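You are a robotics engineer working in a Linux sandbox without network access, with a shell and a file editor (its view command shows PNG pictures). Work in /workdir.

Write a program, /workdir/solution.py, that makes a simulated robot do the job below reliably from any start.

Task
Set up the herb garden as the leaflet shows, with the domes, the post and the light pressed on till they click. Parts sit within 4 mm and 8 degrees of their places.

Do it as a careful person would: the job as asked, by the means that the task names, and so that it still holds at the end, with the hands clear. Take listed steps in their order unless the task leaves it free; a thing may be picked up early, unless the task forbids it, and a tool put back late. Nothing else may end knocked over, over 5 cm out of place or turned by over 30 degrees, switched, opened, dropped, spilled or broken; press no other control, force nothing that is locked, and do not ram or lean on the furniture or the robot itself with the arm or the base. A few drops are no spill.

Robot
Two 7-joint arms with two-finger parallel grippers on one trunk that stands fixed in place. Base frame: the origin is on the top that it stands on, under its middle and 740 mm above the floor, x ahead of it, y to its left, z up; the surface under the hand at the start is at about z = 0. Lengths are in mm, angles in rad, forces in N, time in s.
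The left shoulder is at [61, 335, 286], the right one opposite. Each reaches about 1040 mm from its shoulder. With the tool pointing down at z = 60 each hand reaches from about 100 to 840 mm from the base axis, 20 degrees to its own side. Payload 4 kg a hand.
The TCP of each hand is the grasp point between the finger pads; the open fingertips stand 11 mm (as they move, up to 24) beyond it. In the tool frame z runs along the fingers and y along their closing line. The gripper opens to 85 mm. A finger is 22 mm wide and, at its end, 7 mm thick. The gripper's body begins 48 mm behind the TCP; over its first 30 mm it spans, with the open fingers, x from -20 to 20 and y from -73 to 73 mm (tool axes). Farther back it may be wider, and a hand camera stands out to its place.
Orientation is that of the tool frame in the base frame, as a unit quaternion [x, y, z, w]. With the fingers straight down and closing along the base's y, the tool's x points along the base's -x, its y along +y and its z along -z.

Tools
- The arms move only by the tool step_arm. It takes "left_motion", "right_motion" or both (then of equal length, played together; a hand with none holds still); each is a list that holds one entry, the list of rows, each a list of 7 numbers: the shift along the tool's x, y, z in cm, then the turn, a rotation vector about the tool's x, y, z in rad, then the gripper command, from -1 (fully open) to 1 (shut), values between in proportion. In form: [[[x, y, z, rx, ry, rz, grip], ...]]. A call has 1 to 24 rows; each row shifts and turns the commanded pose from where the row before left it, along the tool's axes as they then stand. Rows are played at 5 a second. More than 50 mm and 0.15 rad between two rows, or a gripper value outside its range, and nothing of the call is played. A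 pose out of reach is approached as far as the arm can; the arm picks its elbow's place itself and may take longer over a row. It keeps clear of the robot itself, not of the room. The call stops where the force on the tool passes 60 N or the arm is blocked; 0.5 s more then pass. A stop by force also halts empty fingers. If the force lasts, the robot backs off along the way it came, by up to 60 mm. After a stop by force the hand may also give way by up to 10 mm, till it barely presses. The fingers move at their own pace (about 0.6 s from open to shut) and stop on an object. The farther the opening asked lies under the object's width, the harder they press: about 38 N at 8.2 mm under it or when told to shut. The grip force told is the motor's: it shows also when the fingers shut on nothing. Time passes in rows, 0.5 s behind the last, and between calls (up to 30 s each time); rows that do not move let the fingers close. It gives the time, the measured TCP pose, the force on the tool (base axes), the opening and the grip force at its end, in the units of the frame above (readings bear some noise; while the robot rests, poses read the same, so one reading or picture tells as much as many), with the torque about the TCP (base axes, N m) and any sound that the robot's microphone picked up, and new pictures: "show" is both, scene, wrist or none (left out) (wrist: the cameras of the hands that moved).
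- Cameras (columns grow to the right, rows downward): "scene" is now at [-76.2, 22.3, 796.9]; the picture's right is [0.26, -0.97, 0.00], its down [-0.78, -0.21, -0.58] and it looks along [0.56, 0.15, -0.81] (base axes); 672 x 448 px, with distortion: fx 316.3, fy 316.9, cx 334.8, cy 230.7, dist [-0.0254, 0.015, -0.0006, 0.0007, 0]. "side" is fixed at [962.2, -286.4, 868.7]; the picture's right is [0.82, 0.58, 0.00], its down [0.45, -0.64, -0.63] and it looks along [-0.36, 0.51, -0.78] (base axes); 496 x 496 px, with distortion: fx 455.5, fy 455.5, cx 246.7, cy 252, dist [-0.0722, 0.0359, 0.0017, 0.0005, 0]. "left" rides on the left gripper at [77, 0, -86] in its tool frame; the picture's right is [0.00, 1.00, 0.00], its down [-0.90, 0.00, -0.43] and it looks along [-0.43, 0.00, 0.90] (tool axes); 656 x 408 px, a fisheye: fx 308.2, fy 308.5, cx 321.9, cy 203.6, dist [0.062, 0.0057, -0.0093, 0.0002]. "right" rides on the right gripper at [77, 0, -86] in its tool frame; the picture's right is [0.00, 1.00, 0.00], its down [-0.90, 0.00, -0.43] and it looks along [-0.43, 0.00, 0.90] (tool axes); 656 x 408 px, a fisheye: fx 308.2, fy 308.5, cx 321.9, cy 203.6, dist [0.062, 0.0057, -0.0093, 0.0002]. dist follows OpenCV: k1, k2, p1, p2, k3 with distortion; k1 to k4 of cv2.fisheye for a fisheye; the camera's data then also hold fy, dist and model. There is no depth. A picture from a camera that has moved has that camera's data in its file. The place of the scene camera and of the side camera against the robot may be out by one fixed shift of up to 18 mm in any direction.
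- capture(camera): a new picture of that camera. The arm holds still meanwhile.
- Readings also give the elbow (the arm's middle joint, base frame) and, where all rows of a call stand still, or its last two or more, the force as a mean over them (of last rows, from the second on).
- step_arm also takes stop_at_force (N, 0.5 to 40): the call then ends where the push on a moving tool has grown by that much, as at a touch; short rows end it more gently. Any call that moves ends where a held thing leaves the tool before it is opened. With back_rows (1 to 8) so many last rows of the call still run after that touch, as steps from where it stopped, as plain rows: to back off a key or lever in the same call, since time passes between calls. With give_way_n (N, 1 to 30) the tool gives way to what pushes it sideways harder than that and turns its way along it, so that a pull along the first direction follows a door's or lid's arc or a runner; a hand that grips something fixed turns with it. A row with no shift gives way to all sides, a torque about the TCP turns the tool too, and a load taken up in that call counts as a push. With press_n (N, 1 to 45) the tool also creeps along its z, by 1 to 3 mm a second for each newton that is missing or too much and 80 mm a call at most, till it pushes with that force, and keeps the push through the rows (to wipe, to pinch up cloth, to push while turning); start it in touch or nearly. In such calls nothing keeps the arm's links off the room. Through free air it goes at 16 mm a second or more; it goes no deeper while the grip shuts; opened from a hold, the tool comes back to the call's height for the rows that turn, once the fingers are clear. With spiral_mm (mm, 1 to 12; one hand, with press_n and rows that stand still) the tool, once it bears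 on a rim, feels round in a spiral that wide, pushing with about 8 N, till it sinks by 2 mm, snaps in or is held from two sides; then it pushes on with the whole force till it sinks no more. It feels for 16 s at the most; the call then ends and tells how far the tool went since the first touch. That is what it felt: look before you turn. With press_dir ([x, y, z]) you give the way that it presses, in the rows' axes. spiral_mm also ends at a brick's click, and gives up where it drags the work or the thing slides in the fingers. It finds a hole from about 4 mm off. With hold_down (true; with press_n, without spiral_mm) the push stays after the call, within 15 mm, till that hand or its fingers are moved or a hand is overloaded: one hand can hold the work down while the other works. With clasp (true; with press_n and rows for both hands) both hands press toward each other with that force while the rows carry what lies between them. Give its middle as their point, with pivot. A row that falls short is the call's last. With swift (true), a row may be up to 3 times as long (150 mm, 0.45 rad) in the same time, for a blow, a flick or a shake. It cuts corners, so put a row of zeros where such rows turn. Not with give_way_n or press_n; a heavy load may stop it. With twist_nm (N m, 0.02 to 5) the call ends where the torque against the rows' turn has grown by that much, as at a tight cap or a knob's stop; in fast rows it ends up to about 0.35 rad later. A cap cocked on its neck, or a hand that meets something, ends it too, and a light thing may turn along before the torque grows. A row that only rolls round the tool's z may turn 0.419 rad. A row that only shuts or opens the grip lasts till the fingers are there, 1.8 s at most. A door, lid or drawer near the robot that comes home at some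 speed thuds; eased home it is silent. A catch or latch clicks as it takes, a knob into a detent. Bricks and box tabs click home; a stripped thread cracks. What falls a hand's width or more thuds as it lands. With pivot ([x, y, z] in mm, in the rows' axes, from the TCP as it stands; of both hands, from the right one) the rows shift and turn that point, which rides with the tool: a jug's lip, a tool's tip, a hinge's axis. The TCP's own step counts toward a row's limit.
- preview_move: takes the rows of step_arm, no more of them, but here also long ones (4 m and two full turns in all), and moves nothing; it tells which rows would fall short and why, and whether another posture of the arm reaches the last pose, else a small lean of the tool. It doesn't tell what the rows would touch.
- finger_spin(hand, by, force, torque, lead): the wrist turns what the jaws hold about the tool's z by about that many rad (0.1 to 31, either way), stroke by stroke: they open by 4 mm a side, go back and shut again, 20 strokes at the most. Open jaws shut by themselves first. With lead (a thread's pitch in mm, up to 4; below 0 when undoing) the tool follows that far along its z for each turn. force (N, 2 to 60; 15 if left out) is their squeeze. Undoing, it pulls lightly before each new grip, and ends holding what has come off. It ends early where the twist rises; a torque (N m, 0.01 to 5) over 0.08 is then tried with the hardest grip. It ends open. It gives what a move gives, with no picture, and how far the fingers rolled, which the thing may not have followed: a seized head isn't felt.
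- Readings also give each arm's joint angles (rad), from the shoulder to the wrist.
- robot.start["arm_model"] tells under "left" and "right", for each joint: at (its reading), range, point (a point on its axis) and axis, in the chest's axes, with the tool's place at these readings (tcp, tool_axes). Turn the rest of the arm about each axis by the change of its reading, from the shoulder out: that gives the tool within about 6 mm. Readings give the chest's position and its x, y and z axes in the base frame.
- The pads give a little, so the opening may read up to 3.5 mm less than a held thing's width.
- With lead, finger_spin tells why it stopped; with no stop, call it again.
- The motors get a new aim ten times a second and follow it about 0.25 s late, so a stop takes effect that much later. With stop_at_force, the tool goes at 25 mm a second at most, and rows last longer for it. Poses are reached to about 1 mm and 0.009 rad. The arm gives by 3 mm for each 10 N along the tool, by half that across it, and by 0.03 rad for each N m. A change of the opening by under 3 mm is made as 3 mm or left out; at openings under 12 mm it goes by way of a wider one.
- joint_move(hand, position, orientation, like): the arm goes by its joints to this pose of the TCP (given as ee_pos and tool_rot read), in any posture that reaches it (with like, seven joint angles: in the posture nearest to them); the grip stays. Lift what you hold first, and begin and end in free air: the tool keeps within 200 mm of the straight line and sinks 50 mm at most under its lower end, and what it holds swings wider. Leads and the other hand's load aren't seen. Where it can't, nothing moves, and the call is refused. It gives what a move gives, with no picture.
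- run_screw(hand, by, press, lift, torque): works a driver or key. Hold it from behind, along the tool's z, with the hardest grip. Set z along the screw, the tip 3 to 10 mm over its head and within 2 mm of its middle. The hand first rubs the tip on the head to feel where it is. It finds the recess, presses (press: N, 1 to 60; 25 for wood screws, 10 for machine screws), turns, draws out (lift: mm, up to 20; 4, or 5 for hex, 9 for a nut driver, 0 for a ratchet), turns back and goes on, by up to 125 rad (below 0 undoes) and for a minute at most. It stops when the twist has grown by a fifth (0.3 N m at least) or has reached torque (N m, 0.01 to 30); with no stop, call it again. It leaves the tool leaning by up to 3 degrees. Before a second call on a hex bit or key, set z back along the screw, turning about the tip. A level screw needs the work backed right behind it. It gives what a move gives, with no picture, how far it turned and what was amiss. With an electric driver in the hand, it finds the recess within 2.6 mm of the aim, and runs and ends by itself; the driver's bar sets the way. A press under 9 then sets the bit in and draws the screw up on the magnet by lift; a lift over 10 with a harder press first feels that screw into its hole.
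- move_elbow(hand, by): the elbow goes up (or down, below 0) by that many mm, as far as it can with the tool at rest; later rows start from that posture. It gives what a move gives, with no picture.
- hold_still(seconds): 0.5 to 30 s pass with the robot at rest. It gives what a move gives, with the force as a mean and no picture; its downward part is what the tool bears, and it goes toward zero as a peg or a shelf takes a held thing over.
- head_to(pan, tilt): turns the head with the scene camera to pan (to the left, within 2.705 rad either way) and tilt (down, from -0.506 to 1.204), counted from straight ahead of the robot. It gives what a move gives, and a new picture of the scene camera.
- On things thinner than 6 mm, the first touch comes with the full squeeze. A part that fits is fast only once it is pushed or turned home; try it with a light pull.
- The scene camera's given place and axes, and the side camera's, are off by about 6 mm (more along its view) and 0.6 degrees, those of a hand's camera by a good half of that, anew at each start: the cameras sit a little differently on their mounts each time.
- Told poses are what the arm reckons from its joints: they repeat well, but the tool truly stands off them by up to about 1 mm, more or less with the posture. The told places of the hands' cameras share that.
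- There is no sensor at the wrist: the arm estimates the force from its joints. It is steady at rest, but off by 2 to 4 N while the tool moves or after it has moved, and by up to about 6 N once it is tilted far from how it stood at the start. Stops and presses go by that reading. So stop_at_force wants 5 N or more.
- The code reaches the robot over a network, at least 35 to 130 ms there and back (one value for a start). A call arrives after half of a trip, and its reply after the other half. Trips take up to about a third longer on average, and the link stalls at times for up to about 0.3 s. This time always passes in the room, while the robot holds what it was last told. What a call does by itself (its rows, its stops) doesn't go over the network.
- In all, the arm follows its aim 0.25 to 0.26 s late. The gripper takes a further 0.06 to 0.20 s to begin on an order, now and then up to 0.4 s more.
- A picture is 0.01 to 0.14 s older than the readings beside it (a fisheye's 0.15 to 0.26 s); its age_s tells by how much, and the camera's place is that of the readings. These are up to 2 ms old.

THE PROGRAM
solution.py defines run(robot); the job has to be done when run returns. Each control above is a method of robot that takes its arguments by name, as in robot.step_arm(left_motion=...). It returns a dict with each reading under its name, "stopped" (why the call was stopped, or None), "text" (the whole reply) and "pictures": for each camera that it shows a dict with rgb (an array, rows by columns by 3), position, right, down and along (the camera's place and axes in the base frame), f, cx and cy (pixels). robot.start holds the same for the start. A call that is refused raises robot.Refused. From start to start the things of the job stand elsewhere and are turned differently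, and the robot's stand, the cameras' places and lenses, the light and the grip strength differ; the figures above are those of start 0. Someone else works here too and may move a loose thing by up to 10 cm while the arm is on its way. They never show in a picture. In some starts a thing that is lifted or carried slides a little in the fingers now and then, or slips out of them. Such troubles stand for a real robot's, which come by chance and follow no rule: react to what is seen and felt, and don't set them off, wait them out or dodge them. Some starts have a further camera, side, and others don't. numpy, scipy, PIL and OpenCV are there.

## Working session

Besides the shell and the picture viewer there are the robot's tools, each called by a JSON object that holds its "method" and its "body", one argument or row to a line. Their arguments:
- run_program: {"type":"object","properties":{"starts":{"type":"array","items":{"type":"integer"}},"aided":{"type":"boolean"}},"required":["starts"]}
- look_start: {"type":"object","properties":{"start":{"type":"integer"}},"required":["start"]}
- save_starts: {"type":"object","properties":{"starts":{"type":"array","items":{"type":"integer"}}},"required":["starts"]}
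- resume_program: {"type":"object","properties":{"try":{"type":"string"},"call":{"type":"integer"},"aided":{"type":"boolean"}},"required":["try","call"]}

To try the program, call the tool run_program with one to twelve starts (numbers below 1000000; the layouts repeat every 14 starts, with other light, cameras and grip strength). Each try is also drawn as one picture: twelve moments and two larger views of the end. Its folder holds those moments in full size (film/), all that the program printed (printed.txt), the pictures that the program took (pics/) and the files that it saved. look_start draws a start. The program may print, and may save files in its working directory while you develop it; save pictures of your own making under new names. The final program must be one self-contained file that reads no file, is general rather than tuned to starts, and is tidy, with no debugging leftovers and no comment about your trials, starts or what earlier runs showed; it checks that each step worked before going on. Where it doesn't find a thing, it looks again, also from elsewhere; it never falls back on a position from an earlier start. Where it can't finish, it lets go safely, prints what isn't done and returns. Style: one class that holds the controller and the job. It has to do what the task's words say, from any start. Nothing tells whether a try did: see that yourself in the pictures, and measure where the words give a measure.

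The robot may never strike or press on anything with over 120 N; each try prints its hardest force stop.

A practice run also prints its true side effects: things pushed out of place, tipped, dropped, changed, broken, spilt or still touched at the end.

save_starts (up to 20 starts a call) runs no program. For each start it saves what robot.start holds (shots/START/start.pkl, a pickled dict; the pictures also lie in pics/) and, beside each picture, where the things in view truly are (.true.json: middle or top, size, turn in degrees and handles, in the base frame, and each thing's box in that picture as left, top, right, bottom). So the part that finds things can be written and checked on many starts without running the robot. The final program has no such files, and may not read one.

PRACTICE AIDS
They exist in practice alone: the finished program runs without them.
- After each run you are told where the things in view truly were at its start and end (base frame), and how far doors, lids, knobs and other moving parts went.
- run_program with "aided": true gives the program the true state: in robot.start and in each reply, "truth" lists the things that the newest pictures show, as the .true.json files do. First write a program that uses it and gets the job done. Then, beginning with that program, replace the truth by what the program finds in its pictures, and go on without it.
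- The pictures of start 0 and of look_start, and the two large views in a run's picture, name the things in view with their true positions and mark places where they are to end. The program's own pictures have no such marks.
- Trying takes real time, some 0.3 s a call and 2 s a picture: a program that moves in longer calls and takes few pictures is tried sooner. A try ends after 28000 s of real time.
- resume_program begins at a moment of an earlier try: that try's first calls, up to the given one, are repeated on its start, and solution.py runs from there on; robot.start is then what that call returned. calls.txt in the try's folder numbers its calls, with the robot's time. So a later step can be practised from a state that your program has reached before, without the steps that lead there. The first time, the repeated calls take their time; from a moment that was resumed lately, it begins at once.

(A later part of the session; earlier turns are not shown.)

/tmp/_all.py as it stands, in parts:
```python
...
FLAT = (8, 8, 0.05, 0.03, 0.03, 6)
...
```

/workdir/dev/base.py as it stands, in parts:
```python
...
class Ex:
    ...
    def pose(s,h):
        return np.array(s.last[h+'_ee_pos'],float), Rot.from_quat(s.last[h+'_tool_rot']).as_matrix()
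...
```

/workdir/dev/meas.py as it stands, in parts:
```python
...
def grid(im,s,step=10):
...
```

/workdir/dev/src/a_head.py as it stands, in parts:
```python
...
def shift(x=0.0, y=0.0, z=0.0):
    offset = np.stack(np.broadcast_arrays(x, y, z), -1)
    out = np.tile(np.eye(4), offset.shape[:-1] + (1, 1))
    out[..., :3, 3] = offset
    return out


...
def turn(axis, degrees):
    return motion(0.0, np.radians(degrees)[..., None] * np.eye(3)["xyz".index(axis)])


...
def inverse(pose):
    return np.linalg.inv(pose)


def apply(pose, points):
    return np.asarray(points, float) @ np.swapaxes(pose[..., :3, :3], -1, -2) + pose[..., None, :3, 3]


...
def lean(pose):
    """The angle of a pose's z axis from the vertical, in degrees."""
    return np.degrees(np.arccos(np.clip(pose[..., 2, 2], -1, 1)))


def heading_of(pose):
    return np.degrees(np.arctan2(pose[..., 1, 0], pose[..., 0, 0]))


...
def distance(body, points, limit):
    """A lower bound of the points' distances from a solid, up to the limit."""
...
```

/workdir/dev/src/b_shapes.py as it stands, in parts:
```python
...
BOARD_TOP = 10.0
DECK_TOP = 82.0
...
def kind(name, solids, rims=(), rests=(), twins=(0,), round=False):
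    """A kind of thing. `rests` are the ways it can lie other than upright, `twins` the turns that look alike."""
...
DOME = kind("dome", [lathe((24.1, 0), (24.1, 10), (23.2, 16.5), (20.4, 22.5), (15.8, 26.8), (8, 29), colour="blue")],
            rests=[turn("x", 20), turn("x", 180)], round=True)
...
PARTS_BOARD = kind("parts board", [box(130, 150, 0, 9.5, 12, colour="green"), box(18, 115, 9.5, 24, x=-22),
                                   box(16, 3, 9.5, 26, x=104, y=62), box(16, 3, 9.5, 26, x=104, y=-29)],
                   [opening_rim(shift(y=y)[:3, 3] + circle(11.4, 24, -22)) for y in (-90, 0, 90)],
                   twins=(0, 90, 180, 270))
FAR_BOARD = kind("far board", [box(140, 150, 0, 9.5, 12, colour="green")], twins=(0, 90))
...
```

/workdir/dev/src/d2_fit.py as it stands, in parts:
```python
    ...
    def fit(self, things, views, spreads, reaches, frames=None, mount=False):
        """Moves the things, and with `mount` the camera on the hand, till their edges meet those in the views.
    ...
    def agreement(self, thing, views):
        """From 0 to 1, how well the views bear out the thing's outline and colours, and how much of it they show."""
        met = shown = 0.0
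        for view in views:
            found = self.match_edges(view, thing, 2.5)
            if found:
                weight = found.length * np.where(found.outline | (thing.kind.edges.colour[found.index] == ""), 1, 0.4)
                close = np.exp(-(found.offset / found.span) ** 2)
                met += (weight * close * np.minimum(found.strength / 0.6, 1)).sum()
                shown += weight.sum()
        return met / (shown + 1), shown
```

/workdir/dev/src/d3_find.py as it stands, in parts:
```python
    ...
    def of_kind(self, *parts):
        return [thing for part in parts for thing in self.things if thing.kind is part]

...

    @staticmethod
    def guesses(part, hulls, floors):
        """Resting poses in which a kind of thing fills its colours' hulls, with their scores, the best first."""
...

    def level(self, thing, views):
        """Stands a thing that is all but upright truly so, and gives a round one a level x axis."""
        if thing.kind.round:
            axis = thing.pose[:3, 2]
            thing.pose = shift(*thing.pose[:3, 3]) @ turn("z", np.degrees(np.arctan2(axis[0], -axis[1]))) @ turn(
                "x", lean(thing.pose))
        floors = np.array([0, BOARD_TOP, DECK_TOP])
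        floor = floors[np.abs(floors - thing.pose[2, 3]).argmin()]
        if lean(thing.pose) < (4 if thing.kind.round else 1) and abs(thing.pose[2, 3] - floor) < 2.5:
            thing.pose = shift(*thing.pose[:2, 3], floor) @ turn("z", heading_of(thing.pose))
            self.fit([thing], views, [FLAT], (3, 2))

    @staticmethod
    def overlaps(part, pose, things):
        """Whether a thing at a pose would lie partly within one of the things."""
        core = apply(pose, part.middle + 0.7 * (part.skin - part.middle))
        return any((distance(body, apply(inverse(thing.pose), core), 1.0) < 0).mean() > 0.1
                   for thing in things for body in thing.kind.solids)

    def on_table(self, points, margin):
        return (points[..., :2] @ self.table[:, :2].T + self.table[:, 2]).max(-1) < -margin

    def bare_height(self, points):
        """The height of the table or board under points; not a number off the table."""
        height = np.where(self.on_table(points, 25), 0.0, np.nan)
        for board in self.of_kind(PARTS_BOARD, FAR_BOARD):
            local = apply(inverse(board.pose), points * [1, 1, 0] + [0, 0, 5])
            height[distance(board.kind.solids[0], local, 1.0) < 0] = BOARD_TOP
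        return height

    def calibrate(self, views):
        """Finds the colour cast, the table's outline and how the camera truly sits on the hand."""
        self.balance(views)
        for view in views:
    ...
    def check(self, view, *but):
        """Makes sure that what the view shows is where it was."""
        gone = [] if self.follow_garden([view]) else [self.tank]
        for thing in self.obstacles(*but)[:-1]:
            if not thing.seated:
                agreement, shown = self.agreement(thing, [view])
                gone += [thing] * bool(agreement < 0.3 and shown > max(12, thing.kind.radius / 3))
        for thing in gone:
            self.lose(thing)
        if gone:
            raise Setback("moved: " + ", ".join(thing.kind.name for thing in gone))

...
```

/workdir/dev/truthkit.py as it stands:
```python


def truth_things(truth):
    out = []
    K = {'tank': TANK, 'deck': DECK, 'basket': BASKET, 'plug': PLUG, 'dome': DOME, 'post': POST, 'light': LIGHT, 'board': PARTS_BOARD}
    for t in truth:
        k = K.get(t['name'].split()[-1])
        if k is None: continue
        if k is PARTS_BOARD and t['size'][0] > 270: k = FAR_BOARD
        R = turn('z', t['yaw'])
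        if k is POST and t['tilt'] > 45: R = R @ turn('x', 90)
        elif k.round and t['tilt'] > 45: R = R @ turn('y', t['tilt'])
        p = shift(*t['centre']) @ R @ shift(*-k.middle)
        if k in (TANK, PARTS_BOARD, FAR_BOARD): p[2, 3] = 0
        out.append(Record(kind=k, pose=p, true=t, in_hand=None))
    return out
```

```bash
        tip = apply(thing.in_hand, [[0, SOCKET_Y * (part is LIGHT), 0]])[0]
        drop = float(self.release_height(Record(tool=inverse(thing.in_hand), width=self.grip.width), pose,
                                         pose[2, 3] + part.ledge))

        def height():
            return (apply(self.tool(), [tip]) - apply(goal, [tip]))[0, 2]

        self.settle(shift(z=part.entry + 6) @ goal, tip)
        self.line(shift(z=(drop or -3) - height()) @ self.tool(), 4.0, stop_at_force=7)
        if part.push:
            if height() > 3:
                self.press(10, 8)
            if height() > 0.55 * part.entry + 1:
                thing.clicked = self.press(12, 2, spiral_mm=4)
            for force in (part.push, min(part.push + 10, 45)) if part.button and height() < 0.55 * part.entry + 1 else ():
                thing.clicked = thing.clicked or self.press(force, 6)
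            self.press(3, 4)
        if not self.holding():
            raise Setback("the " + part.name + " slipped out")
        if height() > drop + max(0.55 * part.entry + 1, 4) and not thing.clicked:
            self.line(shift(z=part.lead) @ goal, 10.0)
            raise Setback("the " + part.name + " doesn't go in")
        landed = shift(z=-height()) @ self.tool() @ thing.in_hand
        self.let_go()
        thing.pose = landed if part is POST else pose
        view = self.look()
        self.check(view, thing)
        if not self.follow(thing, [view], (2, 2, 1.0, 1.5, 1.5, 2)) or not self.take_seat(thing):
            self.lose(thing)
            raise Setback("the " + part.name + " isn't seen in its seat")

    def press_from_above(self, thing):
        """Presses a part that is in its seat with the shut fingers till it clicks."""
        top = apply(thing.pose, [thing.kind.button])[0]
        heading, tilt = (grid.ravel() for grid in np.meshgrid(np.arange(0, 360, 15), [0, 10, 20]))
        tools = pointing(*top, heading, tilt) @ shift(z=-fingertip(0.0) - 1)
        cost = self.rate(thing, tools, [Record(width=0.0, wide=0.0)] * len(tools), LIFT) + tilt
        if not np.isfinite(cost).any():
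            raise Setback("the " + thing.kind.name + " can't be pressed")
        self.opening = 0.0
        self.travel(shift(z=LIFT) @ tools[cost.argmin()])
        self.settle(shift(z=10) @ tools[cost.argmin()])
        self.line(shift(z=-4) @ tools[cost.argmin()], 3.0, stop_at_force=6)
        thing.clicked = self.press(min(thing.kind.push + 8, 45), 8)
        self.press(3, 4)
        home = apply(self.tool(), [[0, 0, fingertip(0.0)]])[0, 2] < top[2] + 1.5
        self.line(shift(z=LIFT) @ self.tool(), 12.0)
        thing.clicked = thing.clicked or home

    # ------------------------------------------------------------ the job

    def list_seats(self):
        """The places of the parts in the leaflet's order, each given on the part that carries it."""
        def seat(part, carrier, *offset):
            return Record(kind=part, carrier=carrier, offset=shift(*offset), thing=None)

        tank = Record(thing=self.tank)
        deck, post = seat(DECK, tank, 0, 0, 72), seat(POST, tank, 0, SOCKET_Y, 50)
        baskets = [seat(BASKET, deck, x, 0, -29) for x in HOLES]
        return ([deck] + baskets + [seat(PLUG, basket, 0, 0, 3) for basket in baskets]
                + [seat(DOME, basket, 0, 0, 43) for basket in baskets] + [post, seat(LIGHT, post, 0, -SOCKET_Y, 182)])

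    def seat_poses(self, seat):
        """All the poses that a part may have in a seat."""
        carrier = seat.carrier.thing.pose if seat.carrier.thing else self.seat_poses(seat.carrier)[0]
        turns = AROUND if seat.kind.round else (0, 180) if seat.kind is DECK else (0,)
        return carrier @ seat.offset @ turn("z", np.array(turns))

    def take_seat(self, thing):
        """Counts a thing as fitted if it is in a free seat."""
        for seat in self.seats:
            if seat.kind is thing.kind and seat.thing is None and seat.carrier.thing:
                poses = self.seat_poses(seat)
                pose = poses[apart(poses, thing.pose)[1].argmin()]
                error = inverse(pose) @ thing.pose
                if np.linalg.norm(error[:2, 3]) < 3.5 and abs(error[2, 3]) < 3.5 and lean(error) < 7 and (
                        thing.kind.round or abs(heading_of(error)) < 6):
                    if thing.kind is not POST:
                        thing.pose = shift(*thing.pose[:2, 3], pose[2, 3]) @ turn("z", heading_of(thing.pose))
                    seat.thing, thing.seated = thing, True
                    return True
        return False

    def choose(self, part, seats):
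        """The loose thing of a kind to take next, with its plan; the awkward ones go first."""
        plans, trouble = [], None
        for thing in sorted(self.of_kind(part), key=lambda thing: -lean(thing.pose)):
            if not thing.seated:
                try:
                    plans.append((thing, self.plan(thing, seats)))
                except Setback as setback:
                    trouble = setback
                if plans and plans[-1][1].spot is None:
                    return plans[-1]
        if not plans:
            raise trouble
        return plans[0]

    def deliver(self, free, plan=None):
        """Takes the held thing to one of the free seats, or else to a spot where it can be gripped anew."""
        thing = self.held
        grip = Record(**{**vars(self.grip), "hold": inverse(thing.in_hand)})
        poses = np.concatenate([self.seat_poses(seat) for seat in free])
        if grip.fits and free[0].carrier.thing and (plan is None or plan.spot is None):
            cost, which = self.fitting_costs(thing, [grip], poses)
            if np.isfinite(cost[0]):
                number, index = divmod(which[0], len(poses) // len(free))
                return self.insert(free[number], index)
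        self.set_down(self.plan_spot(thing, poses, [(0.0, grip)]).spot)

    def advance(self):
        """Does the next piece of the job; returns False once there is none."""
        if any(thing.pose is None for thing in self.things):
            self.search()
        for thing in self.things:
            if not thing.seated and thing is not self.held:
                self.take_seat(thing)
            if thing.seated and thing is not self.tank and thing.kind.button and not thing.clicked:
                self.press_from_above(thing)
                return True
        part = self.held.kind if self.held else next((seat.kind for seat in self.seats if seat.thing is None), None)
        if part is None:
            return False
        if self.held is None and part is BASKET and not self.light_in_reach:
            part = LIGHT
        free = [seat for seat in self.seats if seat.kind is part and seat.thing is None]
        plan = None
        if self.held is None:
            thing, plan = self.choose(part, np.concatenate([self.seat_poses(seat) for seat in free]))
            if part is LIGHT and plan.spot is None and not free[0].carrier.thing:
                self.light_in_reach = True
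                return True
            if part is LIGHT and plan.spot is None:
                self.measure_post()
            self.fetch(thing, plan.grip)
        self.deliver(free, plan)
        return True

    def measure_post(self):
        """Finds where the top of the fitted post is, which the light will hide."""
        post = self.of_kind(POST)[0]
        views = self.look_from(self.vantages(apply(post.pose, [POST.button])[0] - [0, 0, 25], 3, 110.0))
        if not self.follow_garden(views):
            self.lose(self.tank)
            raise Setback("moved: tank")
        self.fit([post], views, [(0.5, 0.5, 0.5, 0.7, 0.7, 1.5)], (4, 2.5, 1.5, 1.5), [post.pose @ shift(z=15)])

    def recover(self):
        """Gets the hand clear after a setback, and gives up for lost what is no longer in it."""
        self.reply = self.robot.hold_still(seconds=1.0)
        if self.held and not self.holding():
            self.held.pose = self.tool() @ self.held.in_hand
            self.lose(self.held)
            self.held = None
            self.set_jaws(self.grip.wide)
        self.rise()

    def run(self):
        try:
            self.park_right_hand()
            self.survey()
            for _ in range(60):
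                try:
                    if not self.advance():
                        break
                except (Setback, self.robot.Refused) as setback:
                    print("Setback:", setback)
                    self.recover()
        except Stuck as stuck:
            print("Stopping:", stuck)
        self.finish()

    def finish(self):
        self.rise()
        undone = [seat.kind.name for seat in self.seats
                  if seat.thing is None or seat.kind.button and not seat.thing.clicked]
        print("Not done: " + ", ".join(undone) if undone else "The herb garden is set up.")


def run(robot):
    HerbGarden(robot).run()
E
python - <<'E'
s=open('/workdir/dev/src/c_arm.py').read()
s=s.replace('''class HerbGarden:''','''class Stuck(Exception):
    """The job can't go on."""


class HerbGarden:''').replace("        self.table = None\n","        self.table = None\n        self.light_in_reach = False\n").replace("        self.views = []\n","")
open('/workdir/dev/src/c_arm.py','w').write(s)
s=open('/workdir/dev/src/a_head.py').read()
s=s.replace('''def pointing(''','''def heading_of(pose):
    return np.degrees(np.arctan2(pose[..., 1, 0], pose[..., 0, 0]))


def pointing(''').replace("from types import SimpleNamespace as Record\n","").replace("import time\n","from types import SimpleNamespace\n")
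s=s.replace('''

# ---------------------------------------------------------------- geometry
''','''

class Record(SimpleNamespace):
    """A bundle of named values that equals only itself."""
    __eq__, __ne__, __hash__ = object.__eq__, object.__ne__, object.__hash__


# ---------------------------------------------------------------- geometry
''')
open('/workdir/dev/src/a_head.py','w').write(s)
s=open('/workdir/dev/src/b_shapes.py').read()
s=s.replace("BOARD_TOP = 10.0\n","BOARD_TOP = 10.0\nDECK_TOP = 82.0\n"); open('/workdir/dev/src/b_shapes.py','w').write(s)
s=open('/workdir/dev/src/e_plan.py').read()
s=s.replace("apply(pose @ grip.tool, skin","apply(pose @ grip.hold, skin").replace("@ seats @ grip.tool","@ seats @ grip.hold").replace("spots @ grip.tool for _, grip","spots @ grip.hold for _, grip")
open('/workdir/dev/src/e_plan.py','w').write(s)
s=open('/workdir/dev/src/f_job.py').read()
s=s.replace("Record(tool=inverse(thing.in_hand), width","Record(hold=inverse(thing.in_hand), width"); open('/workdir/dev/src/f_job.py','w').write(s)
s=open('/workdir/dev/kit.py').read()
s=s.replace("g=HerbGarden(Record(start=st)); recs=[]","g=HerbGarden(Record(start=st)); g.views=[]; recs=[]").replace("SURVEY=[28","STARTS=[28"); open('/workdir/dev/kit.py','w').write(s)
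E
sed -i 's/in SURVEY:/in STARTS:/' dev/dims.py dev/t*.py
cat > dev/dbg.py <<'E'


import pickle, time, traceback
np.set_printoptions(precision=1, suppress=True, linewidth=220)


class Dbg(HerbGarden):
    n = 0
    truth = []
    off = np.zeros(3)

    def say(self, *a):
        print('%6.1f' % self.reply['time_s'], *a)

    def state(self):
        return dict(things=[dict(name=t.kind.name, pose=t.pose, last=t.last, in_hand=t.in_hand, seated=t.seated, clicked=t.clicked) for t in self.things],
                    held=self.things.index(self.held) if self.held else None, mount=self.mount, gain=self.gain, table=self.table, reply={k: v for k, v in self.reply.items() if k != 'pictures'},
                    seats=[self.things.index(s.thing) if s.thing else None for s in self.seats], grip=self.grip and vars(self.grip), opening=self.opening)

    def look(self):
        self.reply = self.robot.hold_still(seconds=0.5)
        if self.held:
            self.held.pose = self.tool() @ self.held.in_hand
        r = self.robot.capture(camera='left')
        self.truth = r.get('truth', [])
        pickle.dump(dict(pictures=r['pictures'], truth=self.truth, tool=self.tool(), w=self.width(), state=self.state()), open('v%03d.pkl' % self.n, 'wb'))
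        v = self.make_view(r['pictures']['left'], self.tool(), self.width()); v.n = self.n; self.n += 1
        return v

    def cmp(self, t):
        if t.pose is None: return 'lost'
        c = apply(t.pose, [t.kind.middle])[0]
        s = '%s at %s tilt %.1f yaw %.1f' % (t.kind.name, c, lean(t.pose), heading_of(t.pose))
        m = [u for u in self.truth if u['name'].split()[-1] == t.kind.name.split()[-1]]
        if m:
            u = min(m, key=lambda u: np.linalg.norm(c - u['centre']))
            s += ' | err %s true tilt %d yaw %d' % (c - u['centre'] - self.off, u['tilt'], u['yaw'])
        return s

    def survey(self):
        t0 = time.time(); super().survey(); self.say('survey %.0fs' % (time.time() - t0), 'mount', self.mount[:3, 3], np.degrees(rotvec(self.mount)))
        self.truth = self.robot.start.get('truth', [])
        m = [u for u in self.truth if 'tank' in u['name']]
        if m: self.off = apply(self.tank.pose, [TANK.middle])[0] - m[0]['centre']
        for t in self.things: self.say('  ', self.cmp(t))

    def find_missing(self, views):
        miss = [t for t in self.things if t.pose is None]; r = super().find_missing(views)
        self.say('find_missing', len(views), 'views up to v%d' % views[-1].n, r, [self.cmp(t) for t in miss] if len(miss) < 15 else [t.kind.name for t in miss if t.pose is None]); return r

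    def follow(self, thing, views, *a):
        b = thing.pose; a0 = self.agreement(thing, views); r = super().follow(thing, views, *a); d = apart(b, thing.pose)
        if not r or d[0] > 1.5 or not thing.seated: self.say('  follow v%d' % views[-1].n, r, 'agree %.2f->%.2f/%.0f moved %.1f %.1f' % (a0[0], *self.agreement(thing, views), *d), self.cmp(thing))
        return r

    def fit_in_hand(self, view):
        b = self.held.in_hand; r = super().fit_in_hand(view); m = self.held.in_hand @ inverse(b)
        self.say('  in hand v%d agree %.2f/%.0f w %.1f' % (view.n, r, self.agreement(self.held, [view])[1], self.width()), m[:3, 3], np.degrees(rotvec(m)), self.cmp(self.held)); return r

    def fetch(self, thing, grip):
        T = thing.pose @ grip.tool
        self.say('FETCH', self.cmp(thing), 'grip at', grip.hold[:3, 3], 'lean %.0f head %.0f' % (180 - lean(T), heading_of(T)), 'w', grip.width); super().fetch(thing, grip)

    def set_down(self, spot):
        self.say('SETDOWN', spot[:3, 3], '%.0f' % heading_of(spot)); super().set_down(spot)

    def insert(self, seat, index):
        T = self.seat_poses(seat)[index] @ inverse(self.held.in_hand)
        self.say('INSERT', seat.kind.name, self.seats.index(seat), 'lean %.0f head %.0f' % (180 - lean(T), heading_of(T))); self.target = (seat, index)
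        try: super().insert(seat, index)
        finally: self.target = None
    target = None

    def play(self, poses, hand='left', **o):
        r = super().play(poses, hand, **o)
        if 'press_n' in o or r or self.held and 'stop_at_force' in o:
            e = ''
            if self.target and self.held:
                tip = [[0, SOCKET_Y * (self.held.kind is LIGHT), 0]]; P = self.seat_poses(self.target[0])[self.target[1]]
                e = 'off %s' % (apply(self.tool() @ self.held.in_hand, tip) - apply(P, tip))[0]
            self.say('    ', {k: v for k, v in o.items() if k != 'press_dir'}, e or self.tool()[:3, 3], 'F', self.force(), 'w', self.width(), self.heard, (r or '')[:150], ' '.join(l for l in self.reply['text'].splitlines() if 'spiral' in l or 'felt' in l)[:250])
        return r

    def press_from_above(self, thing):
        self.say('PRESS', self.cmp(thing)); super().press_from_above(thing); self.say('   clicked', thing.clicked)

    def measure_post(self):
        p = self.of_kind(POST)[0]; b = apply(p.pose, [POST.button])[0]; super().measure_post(); self.say('post top', b, '->', apply(p.pose, [POST.button])[0], self.cmp(p))

    def choose(self, part, seats):
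        t0 = time.time(); pickle.dump(self.state(), open('plan%03d.pkl' % self.n, 'wb')); r = super().choose(part, seats); self.say('choose %.1fs cost %.1f' % (time.time() - t0, r[1].cost), 'spot' if r[1].spot is not None else ''); return r

    fails = 0
    def recover(self):
        self.fails += 1
        if self.fails > MAXFAIL: raise Stuck('debug limit')
        super().recover()


MAXFAIL = 5


def run(robot):
    import sys
    pickle.dump({k: v for k, v in robot.start.items() if k != 'pictures'}, open('start.pkl', 'wb'))
    out = sys.stdout; sys.stdout = log = open('log.txt', 'w'); t0 = time.time()
    try: g = Dbg(robot); g.run()
    except Exception: traceback.print_exc(file=log)
    finally: sys.stdout = out; log.close()
    L = open('log.txt').read().splitlines()
    print('\n'.join([l[:110] for l in L[:-1] if l.startswith(('Setback', 'Stopping'))][:8] + L[-1:]), '| sim %.0f real %.0f' % (g.reply['time_s'], time.time() - t0))
E
cat > dev/mk.sh <<'E'
#!/bin/bash
cd /workdir; if [ "$1" = final ]; then cat dev/src/*.py > solution.py; else cat dev/src/*.py dev/dbg.py $@ > solution.py; fi; python -c "import solution"
E
chmod +x dev/mk.sh; dev/mk.sh
cat > dev/t12.py <<'E'
exec(open('/workdir/dev/kit.py').read())
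for s in map(int,sys.argv[1:]):
    g=survey(s,[f's{i}' for i in range(13) if i!=1],mount=False); t0=time.time(); g.look_from=lambda tools:g.views; g.survey(); print(s,'%.1fs'%(time.time()-t0),twist(g.mount))
    off=centre(g.tank)-[t for t in g.truth if t.kind is TANK][0].true['centre']
    for t in g.things:
        u=min((u for u in g.truth if u.kind is t.kind),key=lambda u:np.linalg.norm(centre(t)-u.true['centre'])); a=g.agreement(t,g.views)[0]
        dy=0 if t.kind.round else (yaw(t.pose)-u.true['yaw']+180)%360-180
        if t.kind in (DECK,FAR_BOARD): dy=(dy+90)%180-90
        if a<.7 or abs(dy)>1 or np.linalg.norm(centre(t)-u.true['centre']-off)>2 or abs(lean(t.pose)-u.true['tilt'])>2 or t.kind is POST and t.pose[2,1]<.9: print('   %-12s'%t.kind.name,centre(t)-u.true['centre']-off,'tilt %.1f/%d'%(lean(t.pose),u.true['tilt']),'dyaw %.1f agree %.2f'%(dy,a),t.pose[2,:3])
E
(python dev/t12.py 28 29 30 31 32 33 > /tmp/a.txt 2>&1 &  python dev/t12.py 34 35 39 40 41 > /tmp/b.txt 2>&1; wait); cat /tmp/a.txt /tmp/b.txt
```

```text
Traceback (most recent call last):
  File "/workdir/dev/t12.py", line 3, in <module>
    g=survey(s,[f's{i}' for i in range(13) if i!=1],mount=False); t0=time.time(); g.look_from=lambda tools:g.views; g.survey(); print(s,'%.1fs'%(time.time()-t0),twist(g.mount))
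                                                                     ^^^^
NameError: name 'time' is not defined. Did you mean: 'tile'? Or did you forget to import 'time'?
Traceback (most recent call last):
  File "/workdir/dev/t12.py", line 3, in <module>
    g=survey(s,[f's{i}' for i in range(13) if i!=1],mount=False); t0=time.time(); g.look_from=lambda tools:g.views; g.survey(); print(s,'%.1fs'%(time.time()-t0),twist(g.mount))
                                                                     ^^^^
NameError: name 'time' is not defined. Did you mean: 'tile'? Or did you forget to import 'time'?
```

```bash
cd /workdir; sed -i '1s/import pickle,/import time,pickle,/' dev/kit.py; export OMP_NUM_THREADS=1 OPENBLAS_NUM_THREADS=1; (python dev/t12.py 28 29 30 31 32 33 > /tmp/a.txt 2>&1 &  python dev/t12.py 34 35 39 40 41 > /tmp/b.txt 2>&1; wait); cat /tmp/a.txt /tmp/b.txt
```

```text
Traceback (most recent call last):
  File "/workdir/dev/t12.py", line 3, in <module>
    g=survey(s,[f's{i}' for i in range(13) if i!=1],mount=False); t0=time.time(); g.look_from=lambda tools:g.views; g.survey(); print(s,'%.1fs'%(time.time()-t0),twist(g.mount))
                                                                                                                    ~~~~~~~~^^
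  File "/tmp/_all.py", line 1009, in survey
    if not self.find_missing(views):
           ~~~~~~~~~~~~~~~~~^^^^^^^
  File "/tmp/_all.py", line 975, in find_missing
    self.find_garden(views)
    ~~~~~~~~~~~~~~~~^^^^^^^
  File "/tmp/_all.py", line 990, in find_garden
    return self.find(TANK, views, self.hulls(views), (0,))
           ~~~~~~~~~^^^^^^^^^^^^^^^^^^^^^^^^^^^^^^^^^^^^^^
  File "/tmp/_all.py", line 915, in find
    found += [guess] * (guess.agreement > 0.55 and shown > 20)
             ~~~~~~~~^~~~~~~~~~~~~~~~~~~~~~~~~~~~~~~~~~~~~~~~~
TypeError: can't multiply sequence by non-int of type 'numpy.bool'
Traceback (most recent call last):
  File "/workdir/dev/t12.py", line 3, in <module>
    g=survey(s,[f's{i}' for i in range(13) if i!=1],mount=False); t0=time.time(); g.look_from=lambda tools:g.views; g.survey(); print(s,'%.1fs'%(time.time()-t0),twist(g.mount))
                                                                                                                    ~~~~~~~~^^
  File "/tmp/_all.py", line 1009, in survey
    if not self.find_missing(views):
           ~~~~~~~~~~~~~~~~~^^^^^^^
  File "/tmp/_all.py", line 975, in find_missing
    self.find_garden(views)
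    ~~~~~~~~~~~~~~~~^^^^^^^
  File "/tmp/_all.py", line 990, in find_garden
    return self.find(TANK, views, self.hulls(views), (0,))
           ~~~~~~~~~^^^^^^^^^^^^^^^^^^^^^^^^^^^^^^^^^^^^^^
  File "/tmp/_all.py", line 915, in find
    found += [guess] * (guess.agreement > 0.55 and shown > 20)
             ~~~~~~~~^~~~~~~~~~~~~~~~~~~~~~~~~~~~~~~~~~~~~~~~~
TypeError: can't multiply sequence by non-int of type 'numpy.bool'
```

```bash
cd /workdir; python - <<'E'
s=open('/workdir/dev/src/d3_find.py').read()
s=s.replace("                found += [guess] * (guess.agreement > 0.55 and shown > 20)\n","                if guess.agreement > 0.55 and shown > 20:\n                    found.append(guess)\n")
s=s.replace("                gone += [thing] * bool(agreement < 0.3 and shown > max(12, thing.kind.radius / 3))\n","                if agreement < 0.3 and shown > max(12, thing.kind.radius / 3):\n                    gone.append(thing)\n")
open('/workdir/dev/src/d3_find.py','w').write(s)
E
export OMP_NUM_THREADS=1 OPENBLAS_NUM_THREADS=1; (python dev/t12.py 28 29 30 31 32 33 > /tmp/a.txt 2>&1 &  python dev/t12.py 34 35 39 40 41 > /tmp/b.txt 2>&1; wait); cat /tmp/a.txt /tmp/b.txt; dev/mk.sh
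```

```text
28 29.2s [ 3.49 -1.49 -3.1  -0.14 -0.08 -0.  ]
   tank         [0. 0. 0.] tilt 0.0/0 dyaw 0.5 agree 0.66 [0. 0. 1.]
29 26.9s [-0.24 -0.24  3.19  0.16  0.29  0.  ]
   tank         [0. 0. 0.] tilt 0.0/0 dyaw 0.2 agree 0.65 [-0. -0.  1.]
30 28.4s [ 4.23  0.84  2.94 -0.35  0.18  0.  ]
   tank         [0. 0. 0.] tilt 0.0/0 dyaw -0.3 agree 0.63 [-0. -0.  1.]
   deck         [-0.83 -0.13 -0.53] tilt 0.0/0 dyaw -0.3 agree 0.68 [0. 0. 1.]
   basket       [-0.45  0.42 -0.02] tilt 0.0/0 dyaw 0.0 agree 0.64 [0. 0. 1.]
   dome         [-0.09 -1.25 -0.57] tilt 13.6/16 dyaw 0.0 agree 0.87 [0.   0.24 0.97]
   basket       [-0.09  0.25 -0.02] tilt 0.0/0 dyaw 0.0 agree 0.68 [0. 0. 1.]
31 27.8s [ 1.82 -0.38 -3.25 -0.   -0.07  0.11]
   tank         [0. 0. 0.] tilt 0.0/0 dyaw 0.4 agree 0.65 [-0. -0.  1.]
   deck         [ 0.1  -1.01 -0.56] tilt 0.0/0 dyaw -0.5 agree 0.68 [0. 0. 1.]
   basket       [0.19 0.02 1.36] tilt 75.0/74 dyaw 0.0 agree 0.69 [0.   0.97 0.26]
   basket       [ 0.19 -0.04 -0.04] tilt 0.0/0 dyaw 0.0 agree 0.67 [0. 0. 1.]
32 27.8s [ 5.3   1.73 -2.37  0.18  0.4   0.07]
   tank         [0. 0. 0.] tilt 0.0/0 dyaw 0.1 agree 0.63 [-0. -0.  1.]
33 27.7s [-0.89 -0.13 -3.33  0.13  0.28 -0.28]
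   tank         [0. 0. 0.] tilt 0.0/0 dyaw 0.5 agree 0.67 [0. 0. 1.]
   dome         [-0.7  -1.12  0.48] tilt 11.3/0 dyaw 0.0 agree 0.94 [0.   0.2  0.98]
34 29.6s [ 2.93 -1.78  3.29 -0.11  0.03  0.51]
   tank         [0. 0. 0.] tilt 0.0/0 dyaw 0.2 agree 0.65 [0. 0. 1.]
   dome         [-1.11 -1.11  1.53] tilt 10.5/21 dyaw 0.0 agree 0.79 [0.   0.18 0.98]
35 26.1s [-0.88 -0.98 -0.38  0.03  0.09  0.07]
   tank         [0. 0. 0.] tilt 0.0/0 dyaw -0.4 agree 0.64 [ 0. -0.  1.]
39 25.8s [ 0.48 -2.93 -2.27 -0.4  -0.07 -0.04]
   tank         [0. 0. 0.] tilt 0.0/0 dyaw 0.1 agree 0.61 [ 0. -0.  1.]
   basket       [ 0.13 -0.19  0.63] tilt 72.0/74 dyaw 0.0 agree 0.65 [0.   0.95 0.31]
40 27.9s [-5.05  1.12  3.93 -0.03  0.3   0.35]
   tank         [0. 0. 0.] tilt 0.0/0 dyaw 0.0 agree 0.67 [-0. -0.  1.]
   dome         [-1.34 -0.5  -2.2 ] tilt 16.3/16 dyaw 0.0 agree 0.84 [0.   0.28 0.96]
41 27.3s [-0.55  2.99 -9.29 -0.25  0.04  0.24]
   tank         [0. 0. 0.] tilt 0.0/0 dyaw 0.1 agree 0.62 [-0. -0.  1.]
   dome         [-0.54  1.74  1.49] tilt 0.0/23 dyaw 0.0 agree 0.73 [0. 0. 1.]
```

```bash
cd /workdir; python - <<'E'
s=open('/workdir/dev/src/d3_find.py').read()
s=s.replace("guess.agreement > 0.55 and","guess.agreement > 0.52 and")
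old=s[s.index("    def level("):s.index("    @staticmethod\n    def overlaps")]
new='''    def level(self, thing, views):
        """Stands a thing that is all but upright truly so, and gives a round one a level x axis."""
        if thing.kind.round:
            axis = thing.pose[:3, 2]
            thing.pose = (shift(*thing.pose[:3, 3]) @ turn("z", np.degrees(np.arctan2(axis[0], -axis[1])))
                          @ turn("x", lean(thing.pose)))
        floors = np.array([0, BOARD_TOP, DECK_TOP])
        floor = floors[np.abs(floors - thing.pose[2, 3]).argmin()]
        if thing.kind is DOME and lean(thing.pose) < 45 and thing.pose[2, 3] < 20:
            self.rest_dome(thing, views)
        elif lean(thing.pose) < (4 if thing.kind.round else 1) and abs(thing.pose[2, 3] - floor) < 2.5:
            thing.pose = shift(*thing.pose[:2, 3], floor) @ turn("z", heading_of(thing.pose))
            self.fit([thing], views, [FLAT], (3, 2))

    def rest_dome(self, dome, views):
        """A dome's outline hardly tells its tilt, so it is tried both flat and leaning on a board's edge."""
        around = apply(turn("z", np.arange(0, 360, 2.0)), [[24, 0, 0]])[:, 0]
        start, options = dome.pose, []
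        for tilts, bonus in (([0], 0.02), (np.arange(8, 28), 0)):
            dome.pose = start
            heading, tilt = (grid.ravel() for grid in np.meshgrid(np.arange(0, 360, 10), tilts))
            for _ in range(3):
                x, y, _ = apply(dome.pose, [DOME.middle])[0]
                poses = shift(x, y) @ turn("z", heading) @ turn("x", tilt) @ shift(*-DOME.middle)
                rim = apply(poses, around)
                height = (np.nan_to_num(self.bare_height(rim)) - rim[..., 2]).max(1)
                dome.pose = shift(z=height.min()) @ poses[height.argmin()]
                self.fit([dome], views, [(3, 3, 0.05, 0.03, 0.03, 0.03)], (4, 2))
            if not options or height.min() < options[0][2] + 1:
                options.append((self.agreement(dome, views)[0] + bonus, dome.pose, height.min()))
        dome.pose = max(options, key=lambda option: option[0])[1]

'''
s=s.replace(old,new)
s=s.replace('''        for board in self.of_kind(PARTS_BOARD, FAR_BOARD):
            local = apply(inverse(board.pose), points * [1, 1, 0] + [0, 0, 5])
            height[distance(board.kind.solids[0], local, 1.0) < 0] = BOARD_TOP''','''        for board in self.of_kind(PARTS_BOARD, FAR_BOARD):
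            if board.pose is not None:
                local = apply(inverse(board.pose), points * [1, 1, 0] + [0, 0, 5])
                height[distance(board.kind.solids[0], local, 1.0) < 0] = BOARD_TOP''')
open('/workdir/dev/src/d3_find.py','w').write(s)
s=open('/workdir/dev/src/d2_fit.py').read()
s=s.replace('''found.length * np.where(found.outline | (thing.kind.edges.colour[found.index] == ""), 1, 0.4)''','''found.length * np.where(found.outline, 1.0, 0.45)''')
open('/workdir/dev/src/d2_fit.py','w').write(s)
E
sed -i 's/if a<.7 or/if a<.66 or t.kind is DOME and u.true["tilt"] or/' dev/t12.py
export OMP_NUM_THREADS=1 OPENBLAS_NUM_THREADS=1; (python dev/t12.py 30 33 41 > /tmp/a.txt 2>&1 &  python dev/t12.py 34 39 40 > /tmp/b.txt 2>&1; wait); cat /tmp/a.txt /tmp/b.txt; dev/mk.sh
```

```text
30 29.0s [ 4.2   0.82  2.89 -0.35  0.18 -0.  ]
   basket       [-0.49  0.42 -0.02] tilt 0.0/0 dyaw 0.0 agree 0.66 [0. 0. 1.]
   dome         [ 0.29 -0.46 -0.49] tilt 15.0/16 dyaw 0.0 agree 0.88 [0.   0.26 0.97]
33 29.1s [-0.89 -0.13 -3.34  0.13  0.28 -0.28]
41 31.1s [-0.57  2.98 -9.3  -0.25  0.04  0.24]
   dome         [-1.36 -0.1  -0.18] tilt 16.0/16 dyaw 0.0 agree 0.78 [-0.    0.28  0.96]
   dome         [-1.29 -1.18 -0.51] tilt 22.0/23 dyaw 0.0 agree 0.84 [0.   0.37 0.93]
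34 29.9s [ 2.94 -1.79  3.25 -0.11  0.03  0.51]
   dome         [-0.72  0.18  0.61] tilt 21.0/21 dyaw 0.0 agree 0.84 [-0.    0.36  0.93]
39 29.5s [ 0.47 -2.99 -2.31 -0.41 -0.07 -0.04]
   basket       [ 0.11 -0.18  0.64] tilt 72.0/74 dyaw 0.0 agree 0.65 [0.   0.95 0.31]
   dome         [ 0.4  -0.43  0.18] tilt 15.0/15 dyaw 0.0 agree 0.75 [-0.    0.26  0.97]
40 29.9s [-5.05  1.1   3.92 -0.04  0.3   0.35]
   dome         [-0.05 -0.18 -0.41] tilt 16.0/16 dyaw 0.0 agree 0.83 [-0.    0.28  0.96]
```

{"method": "run_program", "body": {
  "starts": [8],
  "aided": true
}}

```text
start 8: the program ran to its end; ended at 629 s after 379 calls; force stops 0; side effects: none; picture: runs/016_start8/film.png
truly, at the start (base frame, mm): herb garden tank middle [558.0, 177.0, 39.0], turned -83.0 degrees; grow deck middle [821.0, 218.0, 22.0], turned -91.0 degrees; grow basket middle [352.0, 302.0, 36.0], turned 71.0 degrees; peat plug middle [187.0, 364.0, 28.0], turned -5.0 degrees; grow basket middle [369.0, 202.0, 36.0], turned -180.0 degrees; peat plug middle [297.0, 202.0, 38.0], turned -180.0 degrees; grow basket middle [394.0, 104.0, 36.0], turned -120.0 degrees; peat plug middle [327.0, 120.0, 38.0], turned 179.0 degrees; grow dome middle [248.0, 329.0, 25.0], turned 20.0 degrees; grow dome middle [229.0, 202.0, 25.0], turned -180.0 degrees; grow dome middle [229.0, 112.0, 25.0], turned -180.0 degrees; lamp post middle [171.0, 202.0, 24.0], turned 0.0 degrees; grow light middle [1027.0, 222.0, 21.0], turned -165.0 degrees; herb garden leaflet middle [586.0, -89.0, 133.0], turned -178.0 degrees; herb garden parts board middle [275.0, 202.0, 12.0], turned -180.0 degrees
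truly, at the end (base frame, mm): herb garden tank middle [558.0, 177.0, 39.0], turned -83.0 degrees; grow deck middle [542.0, 175.0, 84.0], turned -83.0 degrees; grow basket middle [542.0, 174.0, 69.0], turned 17.0 degrees; peat plug middle [530.0, 259.0, 74.0], turned -154.0 degrees; grow basket middle [553.0, 90.0, 69.0], turned 150.0 degrees; peat plug middle [542.0, 174.0, 74.0], turned -177.0 degrees; grow basket middle [531.0, 259.0, 69.0], turned -131.0 degrees; peat plug middle [553.0, 89.0, 74.0], turned -70.0 degrees; grow dome middle [248.0, 329.0, 25.0], turned 20.0 degrees; grow dome middle [229.0, 202.0, 25.0], turned -180.0 degrees; grow dome middle [229.0, 112.0, 25.0], turned -180.0 degrees; lamp post middle [171.0, 202.0, 24.0], turned 0.0 degrees; grow light middle [853.0, 290.0, 21.0], turned -121.0 degrees; herb garden parts board middle [893.0, 217.0, 5.0], turned 179.0 degrees; herb garden leaflet middle [586.0, -89.0, 133.0], turned -178.0 degrees
Setback: the fingers missed the plug
Setback: the plug isn't seen in its seat
Stopping: not found: plug
Not done: plug, dome, dome, dome, post, light | sim 629 real 328
```

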